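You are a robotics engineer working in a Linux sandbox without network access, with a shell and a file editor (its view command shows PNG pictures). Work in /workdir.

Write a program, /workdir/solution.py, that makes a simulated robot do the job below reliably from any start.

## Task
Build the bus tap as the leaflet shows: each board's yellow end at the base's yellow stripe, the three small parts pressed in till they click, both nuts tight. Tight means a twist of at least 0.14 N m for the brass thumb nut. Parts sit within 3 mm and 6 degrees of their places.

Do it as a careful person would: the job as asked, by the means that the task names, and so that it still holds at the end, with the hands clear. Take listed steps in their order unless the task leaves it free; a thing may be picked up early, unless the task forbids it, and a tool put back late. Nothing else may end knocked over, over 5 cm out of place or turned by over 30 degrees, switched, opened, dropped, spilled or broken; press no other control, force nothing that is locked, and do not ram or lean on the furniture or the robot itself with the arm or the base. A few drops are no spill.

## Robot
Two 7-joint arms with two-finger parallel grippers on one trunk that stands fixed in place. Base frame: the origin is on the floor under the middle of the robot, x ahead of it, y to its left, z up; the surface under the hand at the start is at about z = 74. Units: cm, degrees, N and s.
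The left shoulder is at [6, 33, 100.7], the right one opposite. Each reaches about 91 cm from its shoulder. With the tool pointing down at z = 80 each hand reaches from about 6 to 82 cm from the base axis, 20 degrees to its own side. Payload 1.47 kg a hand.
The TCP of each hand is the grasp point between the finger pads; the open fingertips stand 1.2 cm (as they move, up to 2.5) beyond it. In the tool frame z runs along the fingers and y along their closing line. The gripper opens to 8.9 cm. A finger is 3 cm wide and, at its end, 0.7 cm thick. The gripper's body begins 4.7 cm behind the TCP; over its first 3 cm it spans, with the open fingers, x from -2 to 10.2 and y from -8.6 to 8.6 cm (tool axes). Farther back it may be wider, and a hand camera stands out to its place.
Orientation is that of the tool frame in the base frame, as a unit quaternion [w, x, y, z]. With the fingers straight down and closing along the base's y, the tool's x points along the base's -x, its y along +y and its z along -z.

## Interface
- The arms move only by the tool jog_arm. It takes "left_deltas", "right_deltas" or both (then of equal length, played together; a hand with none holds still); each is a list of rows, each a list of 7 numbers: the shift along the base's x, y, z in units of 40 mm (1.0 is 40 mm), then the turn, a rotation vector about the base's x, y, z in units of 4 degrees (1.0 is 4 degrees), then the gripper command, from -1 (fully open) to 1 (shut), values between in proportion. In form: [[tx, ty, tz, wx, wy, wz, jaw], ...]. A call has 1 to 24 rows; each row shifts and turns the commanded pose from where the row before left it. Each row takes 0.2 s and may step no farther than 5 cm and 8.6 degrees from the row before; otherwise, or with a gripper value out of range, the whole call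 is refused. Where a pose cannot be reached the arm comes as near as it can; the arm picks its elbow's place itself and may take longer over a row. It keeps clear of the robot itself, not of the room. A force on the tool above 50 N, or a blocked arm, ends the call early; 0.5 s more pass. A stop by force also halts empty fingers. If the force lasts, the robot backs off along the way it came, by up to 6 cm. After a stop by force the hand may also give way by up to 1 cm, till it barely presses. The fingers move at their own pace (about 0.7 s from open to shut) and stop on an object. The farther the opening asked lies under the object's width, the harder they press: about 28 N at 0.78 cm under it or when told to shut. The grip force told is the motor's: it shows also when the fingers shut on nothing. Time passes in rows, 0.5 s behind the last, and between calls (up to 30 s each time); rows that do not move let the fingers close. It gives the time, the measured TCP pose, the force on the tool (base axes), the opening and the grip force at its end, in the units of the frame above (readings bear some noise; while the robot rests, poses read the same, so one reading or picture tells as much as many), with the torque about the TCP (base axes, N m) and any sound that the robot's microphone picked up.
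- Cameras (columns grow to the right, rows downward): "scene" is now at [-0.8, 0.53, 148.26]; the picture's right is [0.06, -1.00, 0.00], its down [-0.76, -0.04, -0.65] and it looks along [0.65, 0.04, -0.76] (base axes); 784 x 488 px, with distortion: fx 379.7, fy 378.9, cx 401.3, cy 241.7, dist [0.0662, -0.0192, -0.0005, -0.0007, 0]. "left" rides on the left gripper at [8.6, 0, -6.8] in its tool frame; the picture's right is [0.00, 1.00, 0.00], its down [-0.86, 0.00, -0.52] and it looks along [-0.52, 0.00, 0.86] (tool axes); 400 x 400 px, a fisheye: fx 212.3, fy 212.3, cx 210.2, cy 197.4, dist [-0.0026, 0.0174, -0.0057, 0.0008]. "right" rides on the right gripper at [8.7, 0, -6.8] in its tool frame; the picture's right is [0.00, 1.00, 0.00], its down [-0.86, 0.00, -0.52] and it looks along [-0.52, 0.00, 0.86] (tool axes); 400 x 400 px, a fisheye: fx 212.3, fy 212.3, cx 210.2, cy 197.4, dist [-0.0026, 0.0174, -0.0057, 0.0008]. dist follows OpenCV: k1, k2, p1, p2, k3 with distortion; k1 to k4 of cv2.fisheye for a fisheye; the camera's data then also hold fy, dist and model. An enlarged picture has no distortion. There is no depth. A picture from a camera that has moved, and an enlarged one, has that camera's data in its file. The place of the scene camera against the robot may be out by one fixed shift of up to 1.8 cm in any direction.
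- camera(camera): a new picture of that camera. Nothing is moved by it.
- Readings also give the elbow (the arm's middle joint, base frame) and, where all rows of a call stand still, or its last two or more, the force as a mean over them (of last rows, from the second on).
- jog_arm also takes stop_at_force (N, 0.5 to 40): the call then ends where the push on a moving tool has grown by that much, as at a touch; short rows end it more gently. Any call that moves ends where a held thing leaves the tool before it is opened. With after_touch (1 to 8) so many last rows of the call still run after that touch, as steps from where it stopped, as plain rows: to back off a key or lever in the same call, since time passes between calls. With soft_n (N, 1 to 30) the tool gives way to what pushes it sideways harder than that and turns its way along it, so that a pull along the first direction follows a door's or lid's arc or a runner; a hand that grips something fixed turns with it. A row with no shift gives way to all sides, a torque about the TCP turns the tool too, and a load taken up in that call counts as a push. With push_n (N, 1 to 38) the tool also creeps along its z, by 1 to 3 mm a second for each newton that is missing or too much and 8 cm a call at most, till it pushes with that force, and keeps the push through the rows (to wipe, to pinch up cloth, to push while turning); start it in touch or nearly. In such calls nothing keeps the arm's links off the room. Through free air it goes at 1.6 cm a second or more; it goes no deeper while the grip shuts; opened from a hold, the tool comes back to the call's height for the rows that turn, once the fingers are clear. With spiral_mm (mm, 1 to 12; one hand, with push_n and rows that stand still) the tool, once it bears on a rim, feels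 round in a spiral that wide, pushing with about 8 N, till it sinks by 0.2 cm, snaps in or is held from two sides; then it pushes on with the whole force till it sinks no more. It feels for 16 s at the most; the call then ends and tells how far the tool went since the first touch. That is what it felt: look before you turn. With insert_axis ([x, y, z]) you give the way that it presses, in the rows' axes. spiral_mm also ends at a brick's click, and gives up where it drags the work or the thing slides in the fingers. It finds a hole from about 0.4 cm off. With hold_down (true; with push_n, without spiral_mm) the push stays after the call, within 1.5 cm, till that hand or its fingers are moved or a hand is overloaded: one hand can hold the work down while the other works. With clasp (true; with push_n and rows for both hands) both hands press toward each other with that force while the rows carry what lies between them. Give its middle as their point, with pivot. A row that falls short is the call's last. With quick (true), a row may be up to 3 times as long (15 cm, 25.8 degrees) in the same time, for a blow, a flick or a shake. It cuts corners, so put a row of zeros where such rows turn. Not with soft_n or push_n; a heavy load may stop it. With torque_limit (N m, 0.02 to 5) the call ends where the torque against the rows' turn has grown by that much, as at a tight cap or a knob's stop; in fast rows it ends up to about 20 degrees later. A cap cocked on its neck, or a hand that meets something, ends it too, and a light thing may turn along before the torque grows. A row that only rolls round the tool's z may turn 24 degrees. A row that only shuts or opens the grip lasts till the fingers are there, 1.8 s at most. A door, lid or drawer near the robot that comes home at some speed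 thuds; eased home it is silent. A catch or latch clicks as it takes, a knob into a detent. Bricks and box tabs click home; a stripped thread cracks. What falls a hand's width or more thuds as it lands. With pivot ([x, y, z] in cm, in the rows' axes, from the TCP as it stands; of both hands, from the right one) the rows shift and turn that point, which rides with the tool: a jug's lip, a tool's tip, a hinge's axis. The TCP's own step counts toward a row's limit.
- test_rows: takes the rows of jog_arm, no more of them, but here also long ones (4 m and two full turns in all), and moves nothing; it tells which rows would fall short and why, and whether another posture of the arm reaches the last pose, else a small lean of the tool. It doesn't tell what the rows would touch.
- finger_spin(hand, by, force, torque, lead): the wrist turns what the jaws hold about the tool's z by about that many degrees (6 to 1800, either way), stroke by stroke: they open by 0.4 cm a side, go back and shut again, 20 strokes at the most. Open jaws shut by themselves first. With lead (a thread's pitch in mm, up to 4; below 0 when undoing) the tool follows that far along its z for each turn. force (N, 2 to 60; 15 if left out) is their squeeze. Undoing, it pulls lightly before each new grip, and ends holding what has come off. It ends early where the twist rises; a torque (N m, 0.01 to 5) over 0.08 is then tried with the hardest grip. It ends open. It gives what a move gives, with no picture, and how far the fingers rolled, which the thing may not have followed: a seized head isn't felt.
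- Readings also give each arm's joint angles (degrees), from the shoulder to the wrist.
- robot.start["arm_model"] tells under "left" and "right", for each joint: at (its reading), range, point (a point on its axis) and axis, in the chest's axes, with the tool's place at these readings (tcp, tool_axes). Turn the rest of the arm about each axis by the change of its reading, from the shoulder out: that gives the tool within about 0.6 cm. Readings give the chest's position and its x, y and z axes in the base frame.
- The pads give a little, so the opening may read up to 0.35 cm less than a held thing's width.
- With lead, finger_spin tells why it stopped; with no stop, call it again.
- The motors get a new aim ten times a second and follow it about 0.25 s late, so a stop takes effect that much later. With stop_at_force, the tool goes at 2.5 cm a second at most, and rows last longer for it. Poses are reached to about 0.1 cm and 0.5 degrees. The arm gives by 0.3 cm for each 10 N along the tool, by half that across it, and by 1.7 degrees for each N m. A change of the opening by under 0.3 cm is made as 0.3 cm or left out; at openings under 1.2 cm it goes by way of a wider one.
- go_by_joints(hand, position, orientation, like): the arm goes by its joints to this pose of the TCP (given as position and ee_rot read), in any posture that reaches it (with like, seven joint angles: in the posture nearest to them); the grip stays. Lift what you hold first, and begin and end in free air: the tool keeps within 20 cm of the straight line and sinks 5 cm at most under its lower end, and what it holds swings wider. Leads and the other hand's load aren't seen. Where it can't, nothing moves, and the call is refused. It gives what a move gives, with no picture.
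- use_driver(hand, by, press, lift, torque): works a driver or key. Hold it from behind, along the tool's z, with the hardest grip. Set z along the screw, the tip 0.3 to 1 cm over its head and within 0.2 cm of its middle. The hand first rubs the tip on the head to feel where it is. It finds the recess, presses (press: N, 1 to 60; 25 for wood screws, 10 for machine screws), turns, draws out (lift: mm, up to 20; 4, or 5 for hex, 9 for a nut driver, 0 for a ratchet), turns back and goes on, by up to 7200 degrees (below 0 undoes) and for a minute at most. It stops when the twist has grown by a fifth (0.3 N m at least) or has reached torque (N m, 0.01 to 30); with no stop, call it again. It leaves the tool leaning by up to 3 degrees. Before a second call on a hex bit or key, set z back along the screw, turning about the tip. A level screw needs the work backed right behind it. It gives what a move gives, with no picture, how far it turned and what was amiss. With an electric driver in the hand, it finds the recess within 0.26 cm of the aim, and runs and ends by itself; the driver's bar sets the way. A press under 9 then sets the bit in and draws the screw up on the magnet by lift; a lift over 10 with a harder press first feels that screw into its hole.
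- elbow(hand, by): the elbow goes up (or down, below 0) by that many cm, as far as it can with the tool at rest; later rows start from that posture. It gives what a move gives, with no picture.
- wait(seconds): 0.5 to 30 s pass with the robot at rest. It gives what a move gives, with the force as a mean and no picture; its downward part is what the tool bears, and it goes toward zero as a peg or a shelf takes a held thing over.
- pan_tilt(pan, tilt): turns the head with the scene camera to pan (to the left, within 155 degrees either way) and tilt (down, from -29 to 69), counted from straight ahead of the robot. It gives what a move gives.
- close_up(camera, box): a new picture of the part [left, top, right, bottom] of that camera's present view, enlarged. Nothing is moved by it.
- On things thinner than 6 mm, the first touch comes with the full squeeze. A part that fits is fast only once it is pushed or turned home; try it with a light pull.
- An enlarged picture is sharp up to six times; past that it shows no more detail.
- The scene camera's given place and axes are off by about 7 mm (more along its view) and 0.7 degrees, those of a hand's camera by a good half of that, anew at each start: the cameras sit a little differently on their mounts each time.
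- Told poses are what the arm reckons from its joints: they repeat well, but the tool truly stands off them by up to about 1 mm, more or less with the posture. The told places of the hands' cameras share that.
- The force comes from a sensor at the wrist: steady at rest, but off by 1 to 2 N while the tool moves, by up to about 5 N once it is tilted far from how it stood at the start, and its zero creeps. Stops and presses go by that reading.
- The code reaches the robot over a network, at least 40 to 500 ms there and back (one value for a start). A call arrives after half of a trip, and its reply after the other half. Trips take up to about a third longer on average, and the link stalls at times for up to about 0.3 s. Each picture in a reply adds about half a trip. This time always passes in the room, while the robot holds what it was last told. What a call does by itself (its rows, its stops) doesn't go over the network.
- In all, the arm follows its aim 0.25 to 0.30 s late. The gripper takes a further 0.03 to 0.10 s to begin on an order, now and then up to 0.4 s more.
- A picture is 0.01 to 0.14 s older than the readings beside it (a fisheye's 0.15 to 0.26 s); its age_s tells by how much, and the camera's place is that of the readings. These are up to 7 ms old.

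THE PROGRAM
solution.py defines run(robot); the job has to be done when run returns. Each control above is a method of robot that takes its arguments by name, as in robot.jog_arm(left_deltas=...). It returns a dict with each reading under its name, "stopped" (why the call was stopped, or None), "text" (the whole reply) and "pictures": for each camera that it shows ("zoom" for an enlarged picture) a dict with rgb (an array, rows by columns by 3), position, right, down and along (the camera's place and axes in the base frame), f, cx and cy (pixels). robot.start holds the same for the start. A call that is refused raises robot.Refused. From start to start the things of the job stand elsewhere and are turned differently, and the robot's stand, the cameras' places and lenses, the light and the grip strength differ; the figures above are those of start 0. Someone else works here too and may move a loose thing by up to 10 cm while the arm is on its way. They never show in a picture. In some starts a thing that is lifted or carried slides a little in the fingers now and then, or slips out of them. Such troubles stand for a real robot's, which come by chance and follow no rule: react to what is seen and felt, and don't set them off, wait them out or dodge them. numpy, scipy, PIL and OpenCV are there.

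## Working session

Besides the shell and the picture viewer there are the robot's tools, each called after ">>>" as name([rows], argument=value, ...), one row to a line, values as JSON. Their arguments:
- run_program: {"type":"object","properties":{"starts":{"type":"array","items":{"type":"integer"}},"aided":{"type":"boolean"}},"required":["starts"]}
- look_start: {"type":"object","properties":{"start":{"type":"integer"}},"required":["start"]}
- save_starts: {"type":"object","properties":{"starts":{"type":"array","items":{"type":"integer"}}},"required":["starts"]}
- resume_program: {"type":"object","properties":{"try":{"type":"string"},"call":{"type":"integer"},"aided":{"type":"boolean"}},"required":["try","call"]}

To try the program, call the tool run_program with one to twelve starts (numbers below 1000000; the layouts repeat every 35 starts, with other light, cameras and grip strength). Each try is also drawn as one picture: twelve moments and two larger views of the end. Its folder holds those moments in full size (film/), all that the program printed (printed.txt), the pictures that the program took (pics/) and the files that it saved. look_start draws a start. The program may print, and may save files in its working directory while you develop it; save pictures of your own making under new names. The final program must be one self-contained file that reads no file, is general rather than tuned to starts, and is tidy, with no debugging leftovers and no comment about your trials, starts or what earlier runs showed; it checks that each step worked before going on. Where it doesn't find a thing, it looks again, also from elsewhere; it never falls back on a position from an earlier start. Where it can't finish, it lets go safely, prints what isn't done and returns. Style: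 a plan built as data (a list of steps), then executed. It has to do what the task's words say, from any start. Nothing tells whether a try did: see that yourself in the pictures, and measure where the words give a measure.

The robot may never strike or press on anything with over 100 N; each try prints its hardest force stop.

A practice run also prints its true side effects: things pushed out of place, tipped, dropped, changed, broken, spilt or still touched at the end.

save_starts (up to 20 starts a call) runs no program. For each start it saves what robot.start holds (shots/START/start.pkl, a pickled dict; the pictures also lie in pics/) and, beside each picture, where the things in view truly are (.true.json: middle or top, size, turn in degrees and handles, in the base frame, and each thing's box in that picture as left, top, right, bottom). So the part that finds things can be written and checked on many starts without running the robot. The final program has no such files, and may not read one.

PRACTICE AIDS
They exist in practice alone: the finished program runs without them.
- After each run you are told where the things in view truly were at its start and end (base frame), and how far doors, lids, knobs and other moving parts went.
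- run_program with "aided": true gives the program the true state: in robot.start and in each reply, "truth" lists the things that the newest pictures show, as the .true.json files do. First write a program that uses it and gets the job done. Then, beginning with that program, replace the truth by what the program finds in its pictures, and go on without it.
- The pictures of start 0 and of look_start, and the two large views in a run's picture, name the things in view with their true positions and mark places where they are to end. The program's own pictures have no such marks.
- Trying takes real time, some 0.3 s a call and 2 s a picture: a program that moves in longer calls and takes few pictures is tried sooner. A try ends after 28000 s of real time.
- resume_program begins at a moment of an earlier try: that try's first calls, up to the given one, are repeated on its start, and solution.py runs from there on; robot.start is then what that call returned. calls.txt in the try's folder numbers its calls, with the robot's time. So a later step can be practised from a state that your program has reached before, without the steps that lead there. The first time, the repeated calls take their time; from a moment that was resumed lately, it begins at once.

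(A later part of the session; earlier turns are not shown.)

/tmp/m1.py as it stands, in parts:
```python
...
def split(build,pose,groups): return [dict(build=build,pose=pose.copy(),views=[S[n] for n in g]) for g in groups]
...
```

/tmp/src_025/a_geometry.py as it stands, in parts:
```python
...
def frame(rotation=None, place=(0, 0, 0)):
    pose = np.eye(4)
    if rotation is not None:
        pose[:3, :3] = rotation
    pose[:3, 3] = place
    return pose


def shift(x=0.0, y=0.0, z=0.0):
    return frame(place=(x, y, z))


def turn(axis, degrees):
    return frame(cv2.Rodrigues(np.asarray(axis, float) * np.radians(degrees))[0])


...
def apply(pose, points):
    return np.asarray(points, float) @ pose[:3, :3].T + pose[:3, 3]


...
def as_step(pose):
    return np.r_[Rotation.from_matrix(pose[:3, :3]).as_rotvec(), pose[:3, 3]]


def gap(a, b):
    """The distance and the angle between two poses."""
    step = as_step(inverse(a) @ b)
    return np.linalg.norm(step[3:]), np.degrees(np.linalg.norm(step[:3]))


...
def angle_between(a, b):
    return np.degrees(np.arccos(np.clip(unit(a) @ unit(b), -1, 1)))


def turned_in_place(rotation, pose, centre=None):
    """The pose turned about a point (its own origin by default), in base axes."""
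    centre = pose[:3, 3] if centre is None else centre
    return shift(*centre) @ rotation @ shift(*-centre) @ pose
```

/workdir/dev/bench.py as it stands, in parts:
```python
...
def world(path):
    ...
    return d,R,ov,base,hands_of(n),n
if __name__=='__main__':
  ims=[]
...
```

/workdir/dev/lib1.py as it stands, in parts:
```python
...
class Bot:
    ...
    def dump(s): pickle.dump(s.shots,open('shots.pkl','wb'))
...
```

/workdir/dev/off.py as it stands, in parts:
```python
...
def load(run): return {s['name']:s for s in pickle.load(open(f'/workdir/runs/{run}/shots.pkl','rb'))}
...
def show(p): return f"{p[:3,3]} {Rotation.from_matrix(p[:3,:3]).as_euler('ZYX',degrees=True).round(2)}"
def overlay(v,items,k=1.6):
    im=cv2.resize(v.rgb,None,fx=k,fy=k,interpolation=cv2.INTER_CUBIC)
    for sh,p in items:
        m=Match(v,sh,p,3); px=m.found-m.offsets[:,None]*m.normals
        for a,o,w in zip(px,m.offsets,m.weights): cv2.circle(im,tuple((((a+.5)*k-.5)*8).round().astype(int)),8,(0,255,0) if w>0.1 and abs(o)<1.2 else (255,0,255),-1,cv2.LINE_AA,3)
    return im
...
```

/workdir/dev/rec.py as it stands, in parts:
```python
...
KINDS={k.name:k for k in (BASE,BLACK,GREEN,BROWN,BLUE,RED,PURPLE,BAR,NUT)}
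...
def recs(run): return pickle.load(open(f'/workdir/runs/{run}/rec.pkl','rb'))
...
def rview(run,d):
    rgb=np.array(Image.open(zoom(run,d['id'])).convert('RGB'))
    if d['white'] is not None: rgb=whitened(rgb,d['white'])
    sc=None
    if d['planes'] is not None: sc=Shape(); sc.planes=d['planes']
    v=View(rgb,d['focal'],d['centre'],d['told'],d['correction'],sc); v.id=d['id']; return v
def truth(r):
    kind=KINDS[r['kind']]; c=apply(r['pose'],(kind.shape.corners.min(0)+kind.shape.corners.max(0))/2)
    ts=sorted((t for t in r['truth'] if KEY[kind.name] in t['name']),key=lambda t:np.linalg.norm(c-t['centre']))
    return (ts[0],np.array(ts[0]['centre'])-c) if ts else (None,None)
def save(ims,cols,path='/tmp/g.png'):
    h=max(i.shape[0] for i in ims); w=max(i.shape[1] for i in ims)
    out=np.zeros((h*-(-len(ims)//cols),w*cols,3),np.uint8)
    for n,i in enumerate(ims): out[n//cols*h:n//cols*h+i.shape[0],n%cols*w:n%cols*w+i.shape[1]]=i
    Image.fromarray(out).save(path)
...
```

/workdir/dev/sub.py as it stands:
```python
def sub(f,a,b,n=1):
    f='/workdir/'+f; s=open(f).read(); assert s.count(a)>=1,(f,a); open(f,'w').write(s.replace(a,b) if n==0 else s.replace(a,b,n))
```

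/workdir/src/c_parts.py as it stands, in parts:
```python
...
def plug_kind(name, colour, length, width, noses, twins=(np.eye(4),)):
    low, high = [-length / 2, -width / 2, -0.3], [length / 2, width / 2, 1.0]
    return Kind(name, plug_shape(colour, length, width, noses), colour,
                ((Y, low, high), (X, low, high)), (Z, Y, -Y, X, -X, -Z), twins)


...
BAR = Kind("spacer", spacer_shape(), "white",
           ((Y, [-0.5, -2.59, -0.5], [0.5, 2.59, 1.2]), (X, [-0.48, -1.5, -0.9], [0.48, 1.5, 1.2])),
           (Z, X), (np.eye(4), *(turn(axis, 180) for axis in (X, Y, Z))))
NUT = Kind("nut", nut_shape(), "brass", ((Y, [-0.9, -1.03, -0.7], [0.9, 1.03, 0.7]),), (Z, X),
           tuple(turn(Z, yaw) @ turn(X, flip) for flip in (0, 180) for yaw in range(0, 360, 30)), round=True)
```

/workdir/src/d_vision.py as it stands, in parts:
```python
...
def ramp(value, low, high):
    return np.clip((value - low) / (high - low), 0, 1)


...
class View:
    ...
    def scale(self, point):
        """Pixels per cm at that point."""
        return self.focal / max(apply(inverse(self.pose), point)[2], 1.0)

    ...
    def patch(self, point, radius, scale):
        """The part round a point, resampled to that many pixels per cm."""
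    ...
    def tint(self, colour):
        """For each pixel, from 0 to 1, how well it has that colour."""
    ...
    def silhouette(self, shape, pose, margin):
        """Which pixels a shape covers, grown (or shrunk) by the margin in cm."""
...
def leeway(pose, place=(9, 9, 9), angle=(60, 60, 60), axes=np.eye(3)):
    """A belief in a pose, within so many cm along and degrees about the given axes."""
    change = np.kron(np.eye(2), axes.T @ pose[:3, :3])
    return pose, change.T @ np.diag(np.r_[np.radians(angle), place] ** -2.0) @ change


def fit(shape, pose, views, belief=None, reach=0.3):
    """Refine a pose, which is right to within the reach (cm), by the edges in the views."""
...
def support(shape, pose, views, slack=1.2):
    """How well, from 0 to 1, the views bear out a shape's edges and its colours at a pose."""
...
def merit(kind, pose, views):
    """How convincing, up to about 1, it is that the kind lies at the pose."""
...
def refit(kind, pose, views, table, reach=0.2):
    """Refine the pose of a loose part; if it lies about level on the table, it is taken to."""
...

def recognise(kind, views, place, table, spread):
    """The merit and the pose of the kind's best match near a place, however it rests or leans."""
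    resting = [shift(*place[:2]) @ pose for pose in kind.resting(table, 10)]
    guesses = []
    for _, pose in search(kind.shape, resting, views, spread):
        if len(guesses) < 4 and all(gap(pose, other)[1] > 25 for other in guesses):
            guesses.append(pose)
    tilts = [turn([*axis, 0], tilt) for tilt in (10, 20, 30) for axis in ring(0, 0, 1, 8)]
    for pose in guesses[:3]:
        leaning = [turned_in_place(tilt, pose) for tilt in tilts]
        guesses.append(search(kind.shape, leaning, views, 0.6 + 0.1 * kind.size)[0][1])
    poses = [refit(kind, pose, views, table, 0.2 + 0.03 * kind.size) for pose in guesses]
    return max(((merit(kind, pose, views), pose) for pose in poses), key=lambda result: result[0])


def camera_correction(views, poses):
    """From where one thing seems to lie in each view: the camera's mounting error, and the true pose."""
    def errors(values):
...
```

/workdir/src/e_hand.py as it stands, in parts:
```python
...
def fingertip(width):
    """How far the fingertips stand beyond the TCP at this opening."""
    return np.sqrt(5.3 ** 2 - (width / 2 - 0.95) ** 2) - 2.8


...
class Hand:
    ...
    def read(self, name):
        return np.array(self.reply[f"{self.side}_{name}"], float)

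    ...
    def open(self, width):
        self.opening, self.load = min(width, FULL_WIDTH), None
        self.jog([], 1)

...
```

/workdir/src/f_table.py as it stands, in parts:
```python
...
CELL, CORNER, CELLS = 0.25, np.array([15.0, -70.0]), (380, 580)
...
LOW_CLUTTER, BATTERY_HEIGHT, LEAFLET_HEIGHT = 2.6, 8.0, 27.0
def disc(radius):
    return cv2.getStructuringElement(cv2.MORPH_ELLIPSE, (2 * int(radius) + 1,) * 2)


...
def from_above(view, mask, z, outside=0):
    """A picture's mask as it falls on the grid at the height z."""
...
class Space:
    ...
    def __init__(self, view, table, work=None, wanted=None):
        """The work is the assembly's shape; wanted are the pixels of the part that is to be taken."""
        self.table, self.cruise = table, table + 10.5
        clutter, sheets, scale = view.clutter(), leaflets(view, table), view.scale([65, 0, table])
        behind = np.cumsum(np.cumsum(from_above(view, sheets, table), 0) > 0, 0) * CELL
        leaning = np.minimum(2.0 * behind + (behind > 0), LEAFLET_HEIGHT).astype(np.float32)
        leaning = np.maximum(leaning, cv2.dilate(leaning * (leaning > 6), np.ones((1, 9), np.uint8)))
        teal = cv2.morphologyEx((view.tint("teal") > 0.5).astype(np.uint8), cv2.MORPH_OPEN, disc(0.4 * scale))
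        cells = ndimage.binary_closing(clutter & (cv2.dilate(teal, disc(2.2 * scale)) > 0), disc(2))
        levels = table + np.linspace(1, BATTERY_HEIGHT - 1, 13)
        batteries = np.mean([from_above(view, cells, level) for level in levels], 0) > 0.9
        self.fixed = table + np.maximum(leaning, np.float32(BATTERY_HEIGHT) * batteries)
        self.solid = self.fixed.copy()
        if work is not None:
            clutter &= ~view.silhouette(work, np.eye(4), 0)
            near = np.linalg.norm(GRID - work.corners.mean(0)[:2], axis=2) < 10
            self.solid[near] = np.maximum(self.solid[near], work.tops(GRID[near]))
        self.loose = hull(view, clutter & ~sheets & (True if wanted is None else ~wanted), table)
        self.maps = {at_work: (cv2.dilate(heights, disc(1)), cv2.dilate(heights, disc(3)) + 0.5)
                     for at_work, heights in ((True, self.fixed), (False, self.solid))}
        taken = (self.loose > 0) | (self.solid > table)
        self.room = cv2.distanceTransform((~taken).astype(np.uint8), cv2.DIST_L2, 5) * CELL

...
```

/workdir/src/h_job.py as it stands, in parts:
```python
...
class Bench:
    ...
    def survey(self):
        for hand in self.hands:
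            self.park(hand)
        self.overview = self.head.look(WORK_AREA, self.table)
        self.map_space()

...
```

```bash
cd /workdir; sed -E "s/'truth': \[.*\], 'pictures'/.../" runs/029_start8/printed.txt | cut -c1-900; cat runs/029_start8/calls.txt; grep "picked\|lined up" runs/028_start*/log.txt | awk '{print $1, $(NF-7),$(NF-6),$(NF-5),$(NF-4),$(NF-3),$(NF-2),$(NF-1),$NF}' | head -5
```

```text
0.81 {'stopped': None, 'every row is in reach': '', ...: {}} every row is in reach
1.47 {'stopped': None, 'right hand would fall short': 'row 4, 5, 6, 7, 8, 9, 10 (row 4: joint 2, 7 at its end (1 is at the shoulder); short by 5.7 cm and 27.0 degrees; another posture of the arm reaches the last pose)', ...: {}} right hand would fall short: row 4, 5, 6, 7, 8, 9, 10 (row 4: joint 2, 7 at its end (1 is at the shoulder); short by 5.7 cm and 27.0 degrees; another posture of the arm reaches the last pose)
1.91 {'stopped': None, 'right hand would fall short': 'row 13, 14, 15 (row 13: joint 7 at its end (1 is at the shoulder); short by 4.2 cm and 29.0 degrees; another posture of the arm reaches the last pose)', ...: {}} right hand would fall short: row 13, 14, 15 (row 13: joint 7 at its end (1 is at the shoulder); short by 4.2 cm and 29.0 degrees; another posture of the arm reaches the last pose)
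2.16 {'stopped': None, 'right hand would fall short': 'row 5, 6, 7 (row 5: the arm is stretched; short by 4.3 cm and 1.0 degrees; no clear posture reaches the last pose from here)', ...: {}} right hand would fall short: row 5, 6, 7 (row 5: the arm is stretched; short by 4.3 cm and 1.0 degrees; no clear posture reaches the last pose from here)
[ 33.96709399  69.15539202 -28.66098853  27.32491726  26.69236459
  86.43581116 -64.75142576]
[ 32.2  70.  -23.5  24.7  22.   87.1 -63.5]
1 1.3 s pan_tilt
2 1.6 s camera
3 4.4 s jog_arm
4 6.6 s jog_arm
5 8.0 s go_by_joints
6 8.4 s close_up
7 8.9 s test_rows
8 9.3 s test_rows
9 9.6 s test_rows
10 9.9 s test_rows
11 14.8 s jog_arm
runs/028_start1/log.txt:[42 [ 62. 37. -58. 115. 40. 51. -20.]
runs/028_start1/log.txt:[49 [ 67. 35. -39. 96. 25. 58. -71.]
runs/028_start1/log.txt:[76 [ 69. 44. -56. 106. 44. 55. -5.]
runs/028_start1/log.txt:[83 [ 67. 40. -39. 98. 31. 53. -74.]
runs/028_start1/log.txt:[108 [ 74. 18. -34. 128. 16. 36. 108.]
```

```bash
cd /workdir; cat > /tmp/b1.py <<'EOF'
import sys; sys.argv=['x','none']
exec(open('/workdir/dev/bench.py').read().split("if __name__")[0])
ims=[]
for s in (35,39,40,41):
    d,R,ov,base,hs,n=world(f'/workdir/runs/027_start{s}/survey.pkl')
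    c=np.mean([t['centre'] for t in d['truth'] if 'cell' in t['name']],0)
    p=ov.patch(c,16,12); ims.append(p.rgb)
    print(n,ov.size,ov.scale(c),c)
save(ims+[],4,'/tmp/g.png')
Image.fromarray(ov.rgb).save('/tmp/h.png')
EOF
python3 /tmp/b1.py
```

```text
0 [784 488] 6.432582863855222 [ 63.3 -33.3  78.1]
4 [784 488] 6.5738999883345866 [ 58.3 -33.3  78.1]
5 [784 488] 6.732722758113426 [ 56.3 -28.3  78.1]
6 [784 488] 6.822767814975941 [ 53.3 -36.7  78.1]
```

View /tmp/g.png

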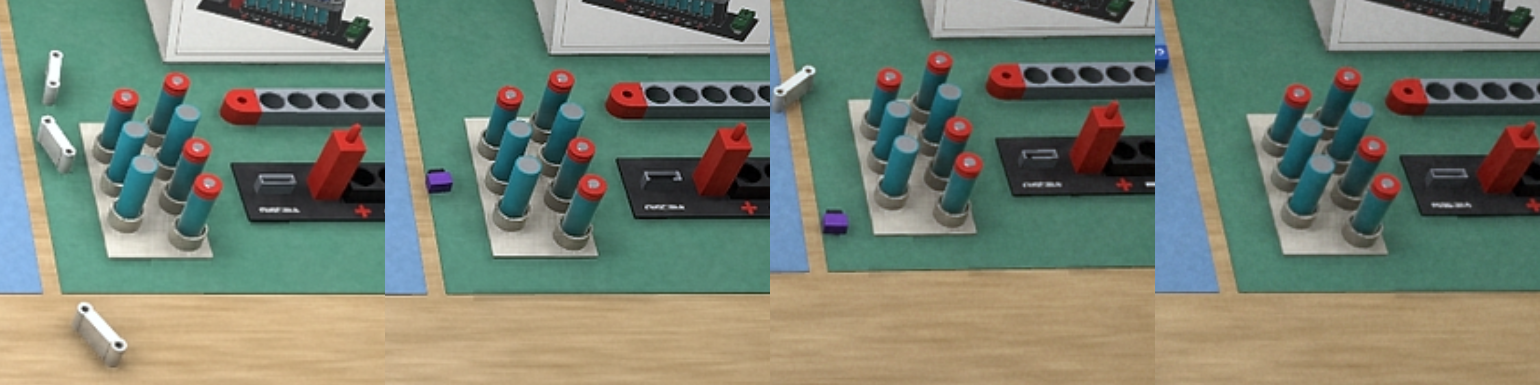

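```bash
cd /workdir; cat > /tmp/b2.py <<'EOF'
import sys; sys.argv=['x','none']
exec(open('/workdir/dev/bench.py').read().split("if __name__")[0])
ims=[]
for s in range(35,47):
    d,R,view,base,hs,n=world(f'/workdir/runs/027_start{s}/survey.pkl'); table=74.1
    cs=np.array([t['centre'] for t in d['truth'] if 'cell' in t['name']]); y0=cs[:,1].max() if np.ptp(cs[:,1])>1 else None
    scale=view.scale([65,0,table])
    teal = cv2.morphologyEx((view.tint("teal") > 0.3).astype(np.uint8), cv2.MORPH_OPEN, disc(0.3 * scale))
    cells = cv2.morphologyEx(teal, cv2.MORPH_CLOSE, disc(0.5*scale))
    levels = table + np.linspace(2.6, 6.2, 10)
    fill=np.mean([from_above(view, cells, level) for level in levels], 0)
    im=np.dstack([(fill>.65)*120+(fill>.85)*135,fill*80,np.zeros(CELLS)]).astype(np.uint8)
    im=cv2.resize(im,None,fx=2,fy=2,interpolation=cv2.INTER_NEAREST)
    for c in cs: cv2.circle(im,tuple(np.rint((c[:2]-CORNER)/CELL*2+.5).astype(int)[::-1].tolist()),8,(255,255,255),1)
    c=np.rint((cs.mean(0)[:2]-CORNER)/CELL*2).astype(int)
    ims.append(cv2.resize(im[c[0]-90:c[0]+110,c[1]-80:c[1]+80][::-1,::-1],None,fx=1.4,fy=1.4))
save(ims,6)
EOF
python3 /tmp/b2.py
```

```text
(no output)
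```

View /tmp/g.png

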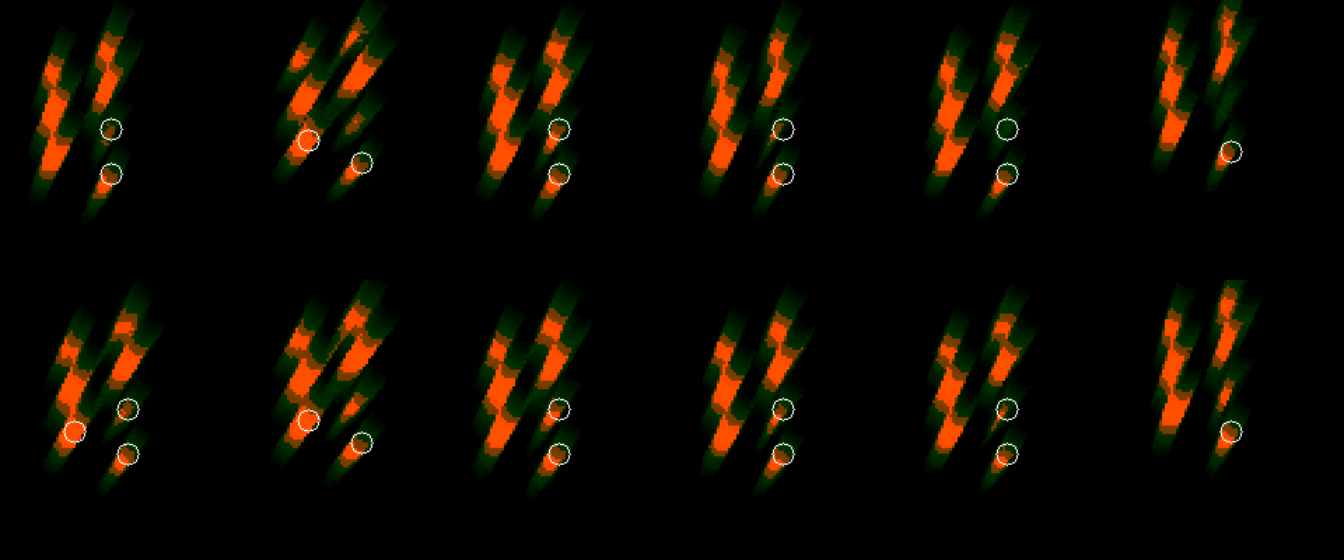

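```bash
cd /workdir; cp -r src /tmp/src_028; cat > /tmp/e1.py <<'EOF'
exec(open('/workdir/dev/sub.py').read())
sub('src/f_table.py','''        teal = cv2.morphologyEx((view.tint("teal") > 0.5).astype(np.uint8), cv2.MORPH_OPEN, disc(0.4 * scale))
        cells = ndimage.binary_closing(clutter & (cv2.dilate(teal, disc(2.2 * scale)) > 0), disc(2))
        levels = table + np.linspace(1, BATTERY_HEIGHT - 1, 13)
        batteries = np.mean([from_above(view, cells, level) for level in levels], 0) > 0.9
''','''        teal = cv2.morphologyEx((view.tint("teal") > 0.3).astype(np.uint8), cv2.MORPH_OPEN, disc(0.3 * scale))
        teal = cv2.morphologyEx(teal, cv2.MORPH_CLOSE, disc(0.5 * scale))
        batteries = np.mean([from_above(view, teal, table + level) for level in np.linspace(2.2, 5.8, 10)], 0) > 0.55
''')
sub('src/c_parts.py','''                ((Y, low, high), (X, low, high)), (Z, Y, -Y, X, -X, -Z), twins)''','''                ((Y, low, high), (X, low, high), (Z, [*low[:2], -1.0], high)), (Z, Y, -Y, X, -X, -Z), twins)''')
EOF
python3 /tmp/e1.py; python3 dev/bench.py '027_*' | grep -v "^##"
```

```text
    bla:l1>l1 blu:r2>l2>l1 red:l1 spa:r1 spa:r1>l1 gre:l1>l1 pur:l2>l1>l0 spa:r1 spa:r2>r1 bro:l1>l1 nut:l1 nut:l1
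    bla:l1 blu:r1 red:r1 spa:r1 spa:r1 gre:l1 pur:r3>r2>r1 bro:l1 nut:r1 nut:r1
    bla:l1 blu:r1 red:r1 spa:l1 spa:r1 gre:l1 pur:r4.5!@[ 81. -11.]>l2>l1 spa:l1 spa:l1 bro:l1 nut:l1 nut:l1
    bla:l1 blu:l1 red:r1>r1 spa:r1 spa:r1 gre:l2 pur:l2>l1 bro:l1 nut:l1 nut:l1>l1
    bla:l1 blu:l1 red:r2>r1 spa:l1 spa:l1 gre:l1 pur:r2>r2>r1 spa:l1 spa:l1 bro:l1 nut:l1 nut:NONE@[72. 16.]
    bla:l1 blu:l1 red:l1 spa:l1 spa:l1 gre:l1 pur:r1 bro:l0 nut:l1 nut:l0
    bla:l1 blu:r1 red:l1 spa:r1 spa:l1 gre:l1>l1 pur:r2>r1 bro:l1 nut:l1
    bla:l1 blu:r1 red:r2>r1 spa:r1 spa:r1 gre:l1 pur:r3>r2>r1 spa:r1 spa:r1 bro:l1 nut:r1 nut:l1
    bla:l1 blu:r1 red:r1 spa:r1 spa:r1 gre:l1 pur:r2>r1>r1 bro:l1 nut:l1 nut:l3
    bla:l1 blu:r1 red:r1 spa:r1 spa:l1 gre:l1 pur:r3>r2>r1 spa:l1 bro:l1 nut:l1 nut:l1
    bla:l1 blu:r1 red:l2 spa:l1 spa:l1 gre:l1 pur:r1>r1 spa:l1 bro:l1 nut:l1 nut:l1
    bla:l1 blu:l1 red:l1 spa:l1 spa:l1 gre:l1 pur:r2>r1>r1 spa:l1 bro:l1 nut:l1 nut:l0
```

```bash
cd /workdir; cat > /tmp/c1.py <<'EOF'
exec(open('/workdir/dev/rec.py').read())
run='028_start9'; R=recs(run); ims=[]
r=[r for r in R if r['what']=='recognise' and [v['id'] for v in r['views']]==[228,230]][0]
vs=[rview(run,d) for d in r['views']]; k=KINDS[r['kind']]
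for v in vs: ims.append(overlay(v,[(k.shape,r['pose'])],1))
t,off=truth(r); true=shift(*t['centre'])@turn(Z,-161)@turn(X,90)
for p in (true, shift(*t['centre'])@turn(Z,-161)@turn(X,-90)):
    p=refit(k,p,vs,74.13,.3); print(show(p),merit(k,p,vs))
print(show(r['pose']),merit(k,r['pose'],vs))
run='028_start3'; R=recs(run)
for c in (87,89):
    r=[r for r in R if r['what']=='load' and r['call']==c][0]; v=rview(run,r['views'][0]); k=KINDS[r['kind']]
    ims.append(overlay(v,[(k.shape,r['pose'])],1))
save(ims,4)
EOF
python3 /tmp/c1.py
```

```text
[37.782 12.192 74.591] [-161.05   -0.26   89.11] 0.8018165166282203
[37.79  12.211 74.741] [-161.72   -0.06  -90.21] 0.31504037550074593
[37.608 12.52  74.156] [18.32 -0.18  0.71] 0.8424171978298391
```

View /tmp/g.png

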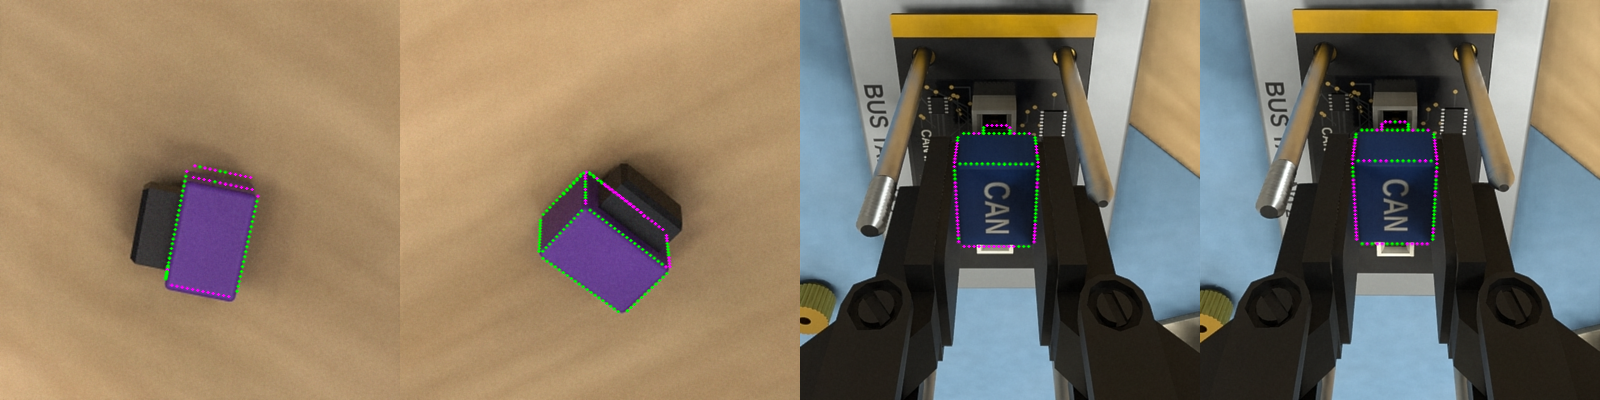

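```bash
cd /workdir; cat > /tmp/c2.py <<'EOF'
exec(open('/workdir/dev/rec.py').read())
run='028_start9'; R=recs(run); ims=[]
r=[r for r in R if r['what']=='recognise' and [v['id'] for v in r['views']]==[228,230]][0]
vs=[rview(run,d) for d in r['views']]; k=KINDS[r['kind']]
t,off=truth(r); true=shift(*t['centre'])@turn(Z,-161)@turn(X,90)
p=refit(k,true,vs,74.13,.3)
for v in vs:
    q=fit(k.shape,p,[v],leeway(p,(.05,)*3,(.2,)*3),.12); print(show(q),support(k.shape,q,[v])); ims.append(overlay(v,[(k.shape,q)],1))
    q=fit(k.shape,p,[v],leeway(p,(.5,)*3,(2,)*3),.2); print(show(q),support(k.shape,q,[v]),v.scale(p[:3,3])); ims.append(overlay(v,[(k.shape,q)],1))
save(ims,4)
EOF
python3 /tmp/c2.py; ls runs/*/rec.pkl | wc -l
```

```text
[37.805 12.208 74.545] [-161.12   -0.29   89.05] (0.8482230344473977, 1.0)
[37.83  12.224 74.401] [-161.49   -0.51   88.78] (0.9005680107626112, 1.0) 55.23991386862363
[37.735 12.176 74.535] [-161.13   -0.26   89.13] (0.6137801065434129, 0.9341027818762444)
[37.622 12.246 74.332] [-162.06    0.1    88.73] (0.740804769676086, 0.9416916729626785) 56.63330802025964
9
```

View /tmp/g.png

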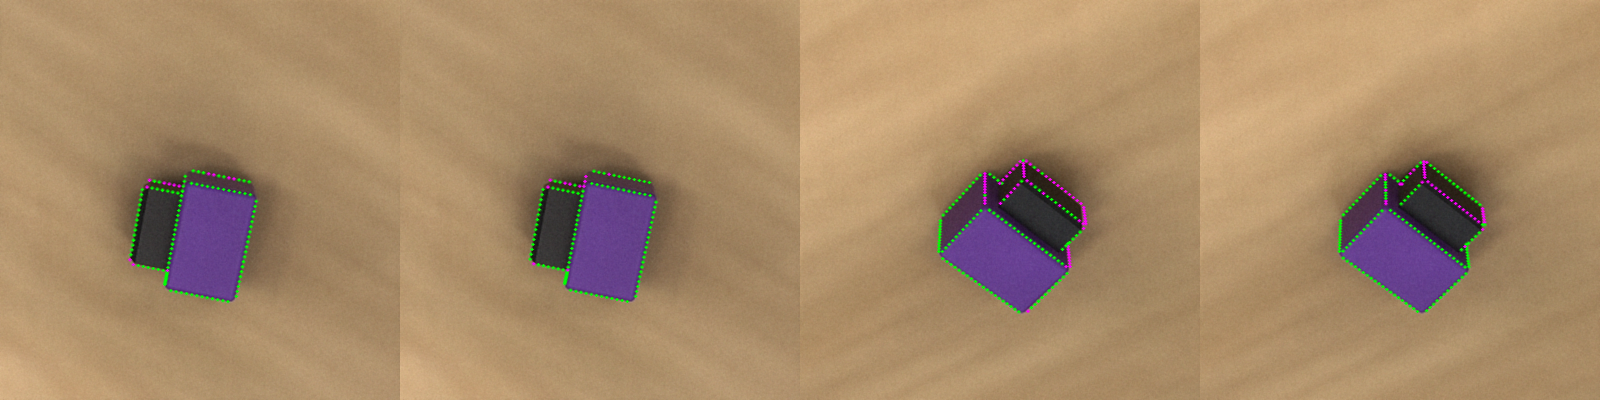

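```bash
cd /workdir; cat > /tmp/e2.py <<'EOF'
exec(open('/workdir/dev/sub.py').read())
sub('src/d_vision.py','''    poses = [refit(kind, pose, views, table, 0.2 + 0.03 * kind.size) for pose in guesses]
    return max(((merit(kind, pose, views), pose) for pose in poses), key=lambda result: result[0])
''','''    poses = [refit(kind, pose, views, table, 0.2 + 0.03 * kind.size) for pose in guesses]
    sunk = [table - apply(pose, kind.shape.corners)[:, 2].min() for pose in poses]
    merits = [merit(kind, pose, views) for pose in poses] - 0.4 * ramp(np.array(sunk), 0.4, 1.4)
    best = np.argmax(merits + 0.4 * np.mean([coverage(kind.shape, poses, view) for view in views], 0))
    return merits[best], poses[best]
''')
sub('src/d_vision.py','''def recognise(kind''','''def coverage(shape, poses, view):
    """For each of some rival poses, how much of what stands out from the table it accounts for."""
    masks, clutter = np.array([view.silhouette(shape, pose, 0) for pose in poses]), view.clutter()
    return ((masks & clutter).sum((1, 2)) - 0.5 * (masks & ~clutter).sum((1, 2))) / max(masks.any(0).sum(), 1)


def recognise(kind''')
EOF
python3 /tmp/e2.py; cat > dev/rebench.py <<'EOF'
exec(open('/workdir/dev/rec.py').read())
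from multiprocessing import Pool
def one(a):
    run,i=a; r=RR[run][i]; k=KINDS[r['kind']]; vs=[rview(run,d) for d in r['views']]
    score,pose=recognise(k,vs,r['place'],r['table'],r['spread']); t,off=truth(dict(r,pose=pose))
    old=merit(k,r['pose'],vs); ch=min(gap(pose@tw,r['pose'])[1] for tw in k.twins)
    true=t is not None and np.linalg.norm(off)<1.2
    tilt=angle_between(pose[:3,2],Z)
    if k in(BAR,NUT) and true: tilt=min(tilt,180-tilt); tt=min(t['tilt'],180-t['tilt'])
    elif true: tt=t['tilt']
    return dict(run=run,ids=[d['id'] for d in r['views']],kind=k.name,score=score,old=old,ch=ch,true=true,dt=abs(tilt-tt) if true else 0,off=off,sup=support(k.shape,pose,vs),pose=pose)
RR={p.split('/')[-2]:pickle.load(open(p,'rb')) for pat in sys.argv[1:] for p in sorted(glob.glob(f'/workdir/runs/{pat}/rec.pkl'))}
jobs=[(run,i) for run,R in RR.items() for i,r in enumerate(R) if r['what']=='recognise' and r['views'][0]['white'] is None and 'place' in r]
with Pool(2) as p: out=p.map(one,jobs)
for n in (1,2):
  for k in KINDS:
    o=[x for x in out if x['kind']==k and len(x['ids'])==n]
    if o: print(n,k,'true',sorted(round(float(x['score']),2) for x in o if x['true'])[:8],'false',sorted((round(float(x['score']),2) for x in o if not x['true']),reverse=True)[:8])
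for x in out:
    if x['true'] and (x['dt']>(4 if len(x['ids'])==2 else 25) or x['ch']>20): print(x['run'],x['ids'],x['kind'],f"{x['score']:.2f} old {x['old']:.2f} changed {x['ch']:.0f} tilt error {x['dt']:.0f}",x['off'])
pickle.dump(out,open('/tmp/rebench.pkl','wb'))
EOF
time OMP_NUM_THREADS=1 python3 dev/rebench.py '025_*' '028_*'
```

```text
1 black board true [0.55, 0.71, 0.73, 0.83, 0.86, 0.88, 0.88, 0.88] false []
1 green board true [0.67, 0.87, 0.91, 0.91] false []
1 brown board true [0.91, 0.93] false []
1 blue module true [0.76, 0.84, 0.87, 0.88, 0.92, 0.98, 0.99, 1.0] false [0.82, 0.7]
1 red module true [0.85, 1.05, 1.08, 1.09, 1.09, 1.09, 1.09, 1.1] false []
1 purple plug true [0.79, 0.84, 0.85, 0.87, 0.91, 0.91, 0.96, 0.99] false []
1 spacer true [0.75, 0.78, 0.84, 0.87, 0.89, 0.89, 0.9, 0.91] false [0.85, 0.84, 0.83, 0.82, 0.78, 0.74, 0.74, 0.73]
1 nut true [0.74, 0.79, 0.8, 0.82] false [0.75, 0.67, 0.55]
2 black board true [0.85, 0.85, 0.86, 0.87, 0.87, 0.87, 0.88, 0.88] false []
2 green board true [0.84, 0.86, 0.88, 0.89] false []
2 brown board true [0.87, 0.94] false []
2 blue module true [0.79, 0.79, 0.91, 0.91, 0.92, 0.96, 0.96, 0.97] false []
2 red module true [0.72, 0.76, 0.85, 0.91, 1.0, 1.02, 1.03, 1.03] false []
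2 purple plug true [0.77, 0.8, 0.8, 0.84, 0.85, 0.88, 0.91, 0.93] false []
2 spacer true [0.81, 0.83, 0.83, 0.83, 0.84, 0.85, 0.85, 0.85] false [0.54, 0.54, 0.52, 0.47, 0.47, 0.45, 0.39, 0.39]
2 nut true [0.72, 0.78, 0.79, 0.79] false [0.58, 0.45, 0.43]
025_start0 [33] black board 0.55 old 0.55 changed 180 tilt error 9 [-0.68   0.002  0.85 ]
028_start8 [97, 99] red module 0.72 old 0.72 changed 0 tilt error 6 [-0.076  0.09   0.047]
028_start9 [228] purple plug 0.91 old 0.95 changed 90 tilt error 1 [-0.113 -0.101  0.08 ]
028_start9 [228, 230] purple plug 0.80 old 0.84 changed 90 tilt error 1 [-0.085 -0.083  0.009]
real	1m11.328s
user	2m3.812s
sys	0m1.552s
```

```bash
cd /workdir; cat > /tmp/c3.py <<'EOF'
exec(open('/workdir/dev/rec.py').read())
for p in sorted(glob.glob('/workdir/runs/02[58]_*/rec.pkl')):
  run=p.split('/')[-2]
  for r in recs(run):
    if r['what']!='load': continue
    view=rview(run,r['views'][0]); kind=KINDS[r['kind']]; tool=r['tool']; expected=tool@r['old']; pivot=apply(tool,(fingertip(r['width'])-.4)*Z)
    def fitted(start, pitch):
        pose = fit(kind.shape, start, [view], leeway(start, (0.2, 0.05, 0.2), (0.3, pitch, 0.7), tool[:3, :3]), 0.2)
        return support(kind.shape, pose, [view])[0], pose
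    pitch=lambda p: np.degrees(as_step(frame(tool[:3,:3].T@p[:3,:3]@expected[:3,:3].T@tool[:3,:3]))[1])
    s,seen=fitted(expected,.5)
    sl=max([fitted(shift(z=-drop) @ turned_in_place(turn(tool[:3, 1], angle), expected, pivot), 5) for drop in (-0.3, 0, 0.3, 0.6) for angle in (-14, -7, 0, 7, 14)],key=lambda x:x[0])
    t,off=truth(r)
    print(run,r['call'],kind.name[:5],f"firm {s:.2f} p{pitch(seen):.1f} | slip {sl[0]:.2f} p{pitch(sl[1]):.1f} | exp tilt {angle_between(expected[:3,2],Z):.1f} true {t['tilt']}")
EOF
python3 /tmp/c3.py
```

```text
025_start0 48 black firm 0.78 p-0.1 | slip 0.78 p-0.2 | exp tilt 1.2 true 1
025_start0 58 black firm 0.81 p-0.0 | slip 0.81 p-0.0 | exp tilt 1.2 true 1
025_start0 107 blue  firm 0.67 p0.1 | slip 0.82 p6.9 | exp tilt 90.0 true 89
025_start0 131 blue  firm 0.64 p-0.2 | slip 0.83 p-2.2 | exp tilt 1.0 true 1
025_start0 133 blue  firm 0.84 p-0.3 | slip 0.86 p-0.9 | exp tilt 1.1 true 1
025_start0 167 red m firm 0.84 p-0.3 | slip 0.86 p-1.1 | exp tilt 1.0 true 2
025_start0 169 red m firm 0.80 p0.2 | slip 0.83 p-4.5 | exp tilt 1.0 true 2
025_start1 49 black firm 0.84 p0.0 | slip 0.84 p0.0 | exp tilt 0.4 true 0
025_start1 83 blue  firm 0.67 p-0.5 | slip 0.86 p-2.4 | exp tilt 0.4 true 1
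025_start1 85 blue  firm 0.83 p-0.0 | slip 0.84 p-0.4 | exp tilt 0.2 true 2
025_start1 96 blue  firm 0.80 p-0.1 | slip 0.81 p-0.9 | exp tilt 0.3 true 2
025_start1 107 blue  firm 0.79 p0.0 | slip 0.79 p-0.2 | exp tilt 0.2 true 2
025_start1 116 blue  firm 0.58 p-0.3 | slip 0.72 p-7.5 | exp tilt 0.2 true 1
025_start1 144 blue  firm 0.81 p0.1 | slip 0.88 p-2.2 | exp tilt 0.4 true 1
025_start1 146 blue  firm 0.65 p-0.4 | slip 0.89 p-4.5 | exp tilt 0.1 true 3
025_start1 181 red m firm 0.79 p-0.3 | slip 0.84 p-1.3 | exp tilt 0.3 true 1
025_start1 183 red m firm 0.85 p-0.2 | slip 0.86 p-0.8 | exp tilt 0.2 true 1
025_start1 218 space firm 0.66 p0.0 | slip 0.72 p1.4 | exp tilt 0.3 true 0
025_start1 220 space firm 0.75 p0.0 | slip 0.75 p-0.2 | exp tilt 1.0 true 3
025_start1 228 space firm 0.76 p-0.0 | slip 0.76 p-0.4 | exp tilt 0.4 true 3
025_start1 238 space firm 0.75 p0.0 | slip 0.75 p0.0 | exp tilt 0.3 true 2
025_start1 246 space firm 0.74 p-0.9 | slip 0.80 p-1.8 | exp tilt 0.3 true 2
025_start1 276 space firm 0.74 p0.5 | slip 0.75 p1.5 | exp tilt 0.3 true 0
025_start1 278 space firm 0.77 p0.0 | slip 0.78 p-0.4 | exp tilt 0.2 true 2
025_start1 288 space firm 0.77 p0.1 | slip 0.78 p-0.1 | exp tilt 0.1 true 2
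025_start1 297 space firm 0.77 p-0.0 | slip 0.77 p-0.3 | exp tilt 0.3 true 2
025_start1 306 space firm 0.72 p-0.5 | slip 0.75 p-1.5 | exp tilt 0.1 true 2
025_start17 50 black firm 0.83 p-0.1 | slip 0.83 p-0.2 | exp tilt 0.9 true 1
025_start17 52 black firm 0.84 p-0.2 | slip 0.84 p-0.2 | exp tilt 1.0 true 1
025_start17 54 black firm 0.82 p0.0 | slip 0.81 p0.0 | exp tilt 1.2 true 1
025_start17 56 black firm 0.83 p-0.1 | slip 0.83 p-0.1 | exp tilt 0.5 true 0
025_start17 65 black firm 0.81 p0.0 | slip 0.81 p0.0 | exp tilt 0.1 true 1
025_start17 95 black firm 0.80 p-0.8 | slip 0.80 p-1.1 | exp tilt 0.8 true 1
025_start17 97 black firm 0.81 p-0.1 | slip 0.82 p-0.1 | exp tilt 0.6 true 1
025_start17 129 blue  firm 0.59 p-1.0 | slip 0.71 p-2.1 | exp tilt 0.3 true 0
025_start17 152 blue  firm 0.78 p0.1 | slip 0.79 p-5.6 | exp tilt 1.0 true 1
025_start17 154 blue  firm 0.71 p-0.2 | slip 0.81 p-8.2 | exp tilt 0.8 true 3
025_start17 191 red m firm 0.80 p-0.2 | slip 0.84 p-1.5 | exp tilt 0.9 true 2
025_start17 202 red m firm 0.81 p-0.3 | slip 0.85 p-2.7 | exp tilt 1.1 true 1
025_start17 213 red m firm 0.69 p-0.1 | slip 0.88 p-3.6 | exp tilt 1.2 true 1
025_start17 222 red m firm 0.68 p-1.1 | slip 0.78 p-1.8 | exp tilt 0.2 true 0
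025_start17 251 red m firm 0.71 p0.1 | slip 0.85 p-3.6 | exp tilt 1.1 true 1
025_start17 253 red m firm 0.84 p0.4 | slip 0.88 p1.2 | exp tilt 0.8 true 3
025_start17 264 red m firm 0.83 p-0.4 | slip 0.90 p-2.6 | exp tilt 1.0 true 1
025_start17 266 red m firm 0.84 p0.4 | slip 0.86 p1.3 | exp tilt 1.0 true 3
025_start17 277 red m firm 0.77 p-0.6 | slip 0.88 p-3.2 | exp tilt 0.9 true 0
025_start17 279 red m firm 0.88 p0.5 | slip 0.89 p1.0 | exp tilt 0.9 true 3
025_start17 286 red m firm 0.52 p-0.5 | slip 0.72 p-0.2 | exp tilt 0.5 true 1
025_start25 52 black firm 0.84 p-0.3 | slip 0.83 p-0.4 | exp tilt 0.5 true 1
025_start25 85 blue  firm 0.82 p-0.3 | slip 0.87 p-1.2 | exp tilt 0.3 true 1
025_start25 122 red m firm 0.79 p1.0 | slip 0.85 p-2.2 | exp tilt 0.2 true 1
025_start25 145 red m firm 0.73 p-0.2 | slip 0.82 p-1.8 | exp tilt 0.5 true 1
025_start25 147 red m firm 0.84 p0.0 | slip 0.84 p0.1 | exp tilt 0.2 true 1
025_start25 179 space firm 0.79 p0.1 | slip 0.80 p0.6 | exp tilt 0.2 true 1
025_start25 211 space firm 0.69 p0.3 | slip 0.81 p2.6 | exp tilt 0.5 true 1
025_start25 260 green firm 0.80 p-0.5 | slip 0.81 p-0.9 | exp tilt 0.6 true 1
025_start25 262 green firm 0.86 p0.0 | slip 0.86 p0.1 | exp tilt 0.1 true 1
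025_start25 272 green firm 0.81 p-0.1 | slip 0.82 p-0.2 | exp tilt 0.4 true 1
025_start25 282 green firm 0.82 p-0.1 | slip 0.82 p-0.1 | exp tilt 0.2 true 1
025_start25 284 green firm 0.83 p0.0 | slip 0.83 p0.0 | exp tilt 0.3 true 0
025_start25 319 purpl firm 0.63 p-1.3 | slip 0.87 p-2.6 | exp tilt 0.2 true 1
025_start25 339 purpl firm 0.66 p-0.3 | slip 0.74 p-1.7 | exp tilt 0.4 true 1
028_start1 46 black firm 0.83 p-0.5 | slip 0.83 p-0.6 | exp tilt 0.3 true 1
028_start1 80 blue  firm 0.69 p-0.3 | slip 0.79 p-1.7 | exp tilt 0.2 true 1
028_start1 112 red m firm 0.79 p-0.3 | slip 0.82 p-1.1 | exp tilt 0.4 true 1
028_start1 145 space firm 0.69 p0.1 | slip 0.75 p2.2 | exp tilt 0.2 true 0
028_start1 178 space firm 0.81 p0.2 | slip 0.81 p0.8 | exp tilt 0.0 true 1
028_start1 213 green firm 0.74 p-0.3 | slip 0.74 p-0.4 | exp tilt 0.3 true 1
028_start1 281 purpl firm 0.76 p0.0 | slip 0.77 p-1.1 | exp tilt 0.3 true 0
028_start1 321 space firm 0.66 p0.2 | slip 0.75 p2.4 | exp tilt 0.2 true 1
028_start1 390 space firm 0.69 p0.1 | slip 0.78 p2.1 | exp tilt 0.0 true 0
028_start1 421 brown firm 0.92 p-0.2 | slip 0.92 p-0.3 | exp tilt 0.4 true 0
028_start1 459 nut firm 0.66 p-0.0 | slip 0.70 p-0.8 | exp tilt 0.1 true 0
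028_start1 514 nut firm 0.69 p-0.1 | slip 0.71 p-0.6 | exp tilt 0.2 true 0
028_start3 51 black firm 0.79 p0.2 | slip 0.80 p0.2 | exp tilt 0.4 true 1
028_start3 87 blue  firm 0.61 p-0.2 | slip 0.81 p-2.6 | exp tilt 0.0 true 0
028_start3 89 blue  firm 0.67 p0.0 | slip 0.73 p10.6 | exp tilt 0.5 true 3
028_start3 98 blue  firm 0.75 p0.1 | slip 0.76 p-0.0 | exp tilt 0.4 true 2
028_start3 130 blue  firm 0.72 p-0.0 | slip 0.72 p-1.6 | exp tilt 0.3 true 4
028_start3 180 red m firm 0.82 p-0.5 | slip 0.91 p-2.8 | exp tilt 0.3 true 0
028_start3 214 space firm 0.83 p0.2 | slip 0.85 p0.7 | exp tilt 0.3 true 0
028_start8 49 black firm 0.83 p-0.2 | slip 0.83 p-0.2 | exp tilt 0.3 true 0
028_start8 81 blue  firm 0.63 p0.4 | slip 0.69 p6.3 | exp tilt 0.5 true 1
028_start8 132 red m firm 0.67 p0.2 | slip 0.73 p-3.8 | exp tilt 0.3 true 2
028_start8 141 red m firm 0.61 p0.2 | slip 0.72 p6.1 | exp tilt 0.4 true 1
028_start8 173 space firm 0.86 p-0.3 | slip 0.86 p-0.1 | exp tilt 0.4 true 1
028_start9 49 black firm 0.84 p-0.4 | slip 0.84 p-0.5 | exp tilt 0.3 true 0
028_start9 83 blue  firm 0.70 p-0.1 | slip 0.71 p-0.7 | exp tilt 0.6 true 0
028_start9 114 red m firm 0.78 p-0.2 | slip 0.80 p-0.7 | exp tilt 0.4 true 1
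028_start9 145 space firm 0.73 p-0.4 | slip 0.74 p-1.3 | exp tilt 0.1 true 0
028_start9 179 space firm 0.69 p-0.3 | slip 0.71 p-3.2 | exp tilt 0.2 true 1
028_start9 212 green firm 0.74 p-0.4 | slip 0.75 p-0.5 | exp tilt 0.3 true 0
028_start9 288 purpl firm 0.66 p-0.1 | slip 0.70 p-1.3 | exp tilt 0.5 true 1
028_start9 290 purpl firm 0.72 p0.0 | slip 0.77 p-18.8 | exp tilt 0.5 true 1
028_start9 324 space firm 0.71 p0.3 | slip 0.76 p2.0 | exp tilt 0.6 true 0
028_start9 365 space firm 0.73 p0.3 | slip 0.80 p2.5 | exp tilt 0.4 true 1
028_start9 396 brown firm 0.89 p-0.4 | slip 0.89 p-0.4 | exp tilt 0.6 true 1
028_start9 429 nut firm 0.71 p-0.1 | slip 0.72 p-1.4 | exp tilt 0.3 true 1
028_start9 464 nut firm 0.71 p-0.2 | slip 0.74 p-1.7 | exp tilt 0.2 true 1
```

```bash
cd /workdir; grep -n "push_n" -B8 -A10 /tmp/src_025/[eh]_*.py | cut -c1-170 | sed 's#/tmp/src_025/##' | head -90; grep -h "push_n': 2[0-9]" -A3 runs/025_start25/log.txt | cut -c1-200 | head -20; grep -h "  seating" runs/028*/log.txt | awk '{printf "%s ", $NF}'
```

```text
e_hand.py-211-        for _ in range(3):
e_hand.py-212-            distance, angle = gap(self.pose, goal)
e_hand.py-213-            if distance < within and angle < 0.3:
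e_hand.py-214-                break
e_hand.py-215-            self.go(goal)
e_hand.py-216-
e_hand.py-217-    def press(self, force, rows, direction):
e_hand.py-218-        """Push with a force for so many rows, giving way to the sides; returns what was heard."""
e_hand.py:219:        self.jog([], min(rows, 24), push_n=force, soft_n=2, insert_axis=direction.tolist())
e_hand.py-220-        return self.reply.get("heard") or ""
e_hand.py-221-
e_hand.py-222-    def spin(self, degrees, squeeze, torque):
e_hand.py-223-        """Screw on what is between the pads; returns whether the twist rose."""
e_hand.py-224-        self.load = None
e_hand.py-225-        stopped = self.order("finger_spin", hand=self.side, by=degrees, force=squeeze, torque=torque, lead=NUT_PITCH)
e_hand.py-226-        self.opening = self.width
e_hand.py-227-        return "twist" in (stopped or "")
e_hand.py-228-
e_hand.py-229-    def open(self, width):
[90 t179 r311]      jog_arm right {'push_n': 24} [54.75, 11.75, 79.21] F [-2.3, -1.1, 24.0] T [-0.19, 0.1, -0.09] w 2.02  snap 
[90 t179 r311]       off [ 0.03  0.03 -0.12] [-0.3  0.9 -0. ]
[91 t182 r319]      jog_arm right {'push_n': 1} [54.59, 11.62, 79.21] F [2.4, -1.1, 1.0] T [-0.09, -0.06, -0.08] w 2.02   
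[91 t182 r319]       off [ 0.16 -0.13 -0.12] [-0.7  1.   0.3]
--
[152 t313 r550]      jog_arm left {'push_n': 24} [54.8, 8.3, 79.79] F [-1.5, 1.8, 24.7] T [0.03, 0.01, 0.03] w 2.02  snap 
[152 t313 r550]       off [-0.01 -0.02 -0.19] [ 0.2  0.6 -0. ]
[153 t316 r559]      jog_arm left {'push_n': 1} [54.59, 8.45, 79.8] F [0.6, -0.8, 0.5] T [-0.07, -0.04, -0.02] w 2.02   
[153 t316 r559]       off [-0.16 -0.23 -0.18] [ 0.1  0.2 -0. ]
--
[344 t662 r1221]      jog_arm right {'push_n': 24} [54.65, 8.51, 81.82] F [-2.0, -2.0, 22.7] T [-0.14, 0.03, -0.01] w 1.3  snap 
[344 t662 r1221]       off [ 0.09 -0.01 -0.3 ] [-0.8  0.7 -0.1]
[345 t665 r1233]      jog_arm right {'push_n': 1} [54.47, 8.34, 81.83] F [2.3, 0.8, 1.7] T [-0.04, -0.07, 0.0] w 1.3   
[345 t665 r1233]       off [ 0.26 -0.19 -0.29] [-0.3  0.8 -0.1]
0.04 0.1 0.14 0.06 0.04 0.02 0.08 0.02 0.02 0.02 0.41 0.3 0.11 0.03 0.0 0.27 0.3 0.06 0.0 0.02 inf inf 0.1 0.09 inf 0.03 0.11 inf inf 0.16 0.01 0.03 0.01 0.01 0.05 inf 0.38 0.02 0.14 0.01 0.08 0.28 0.23 0.03 0.05 
```

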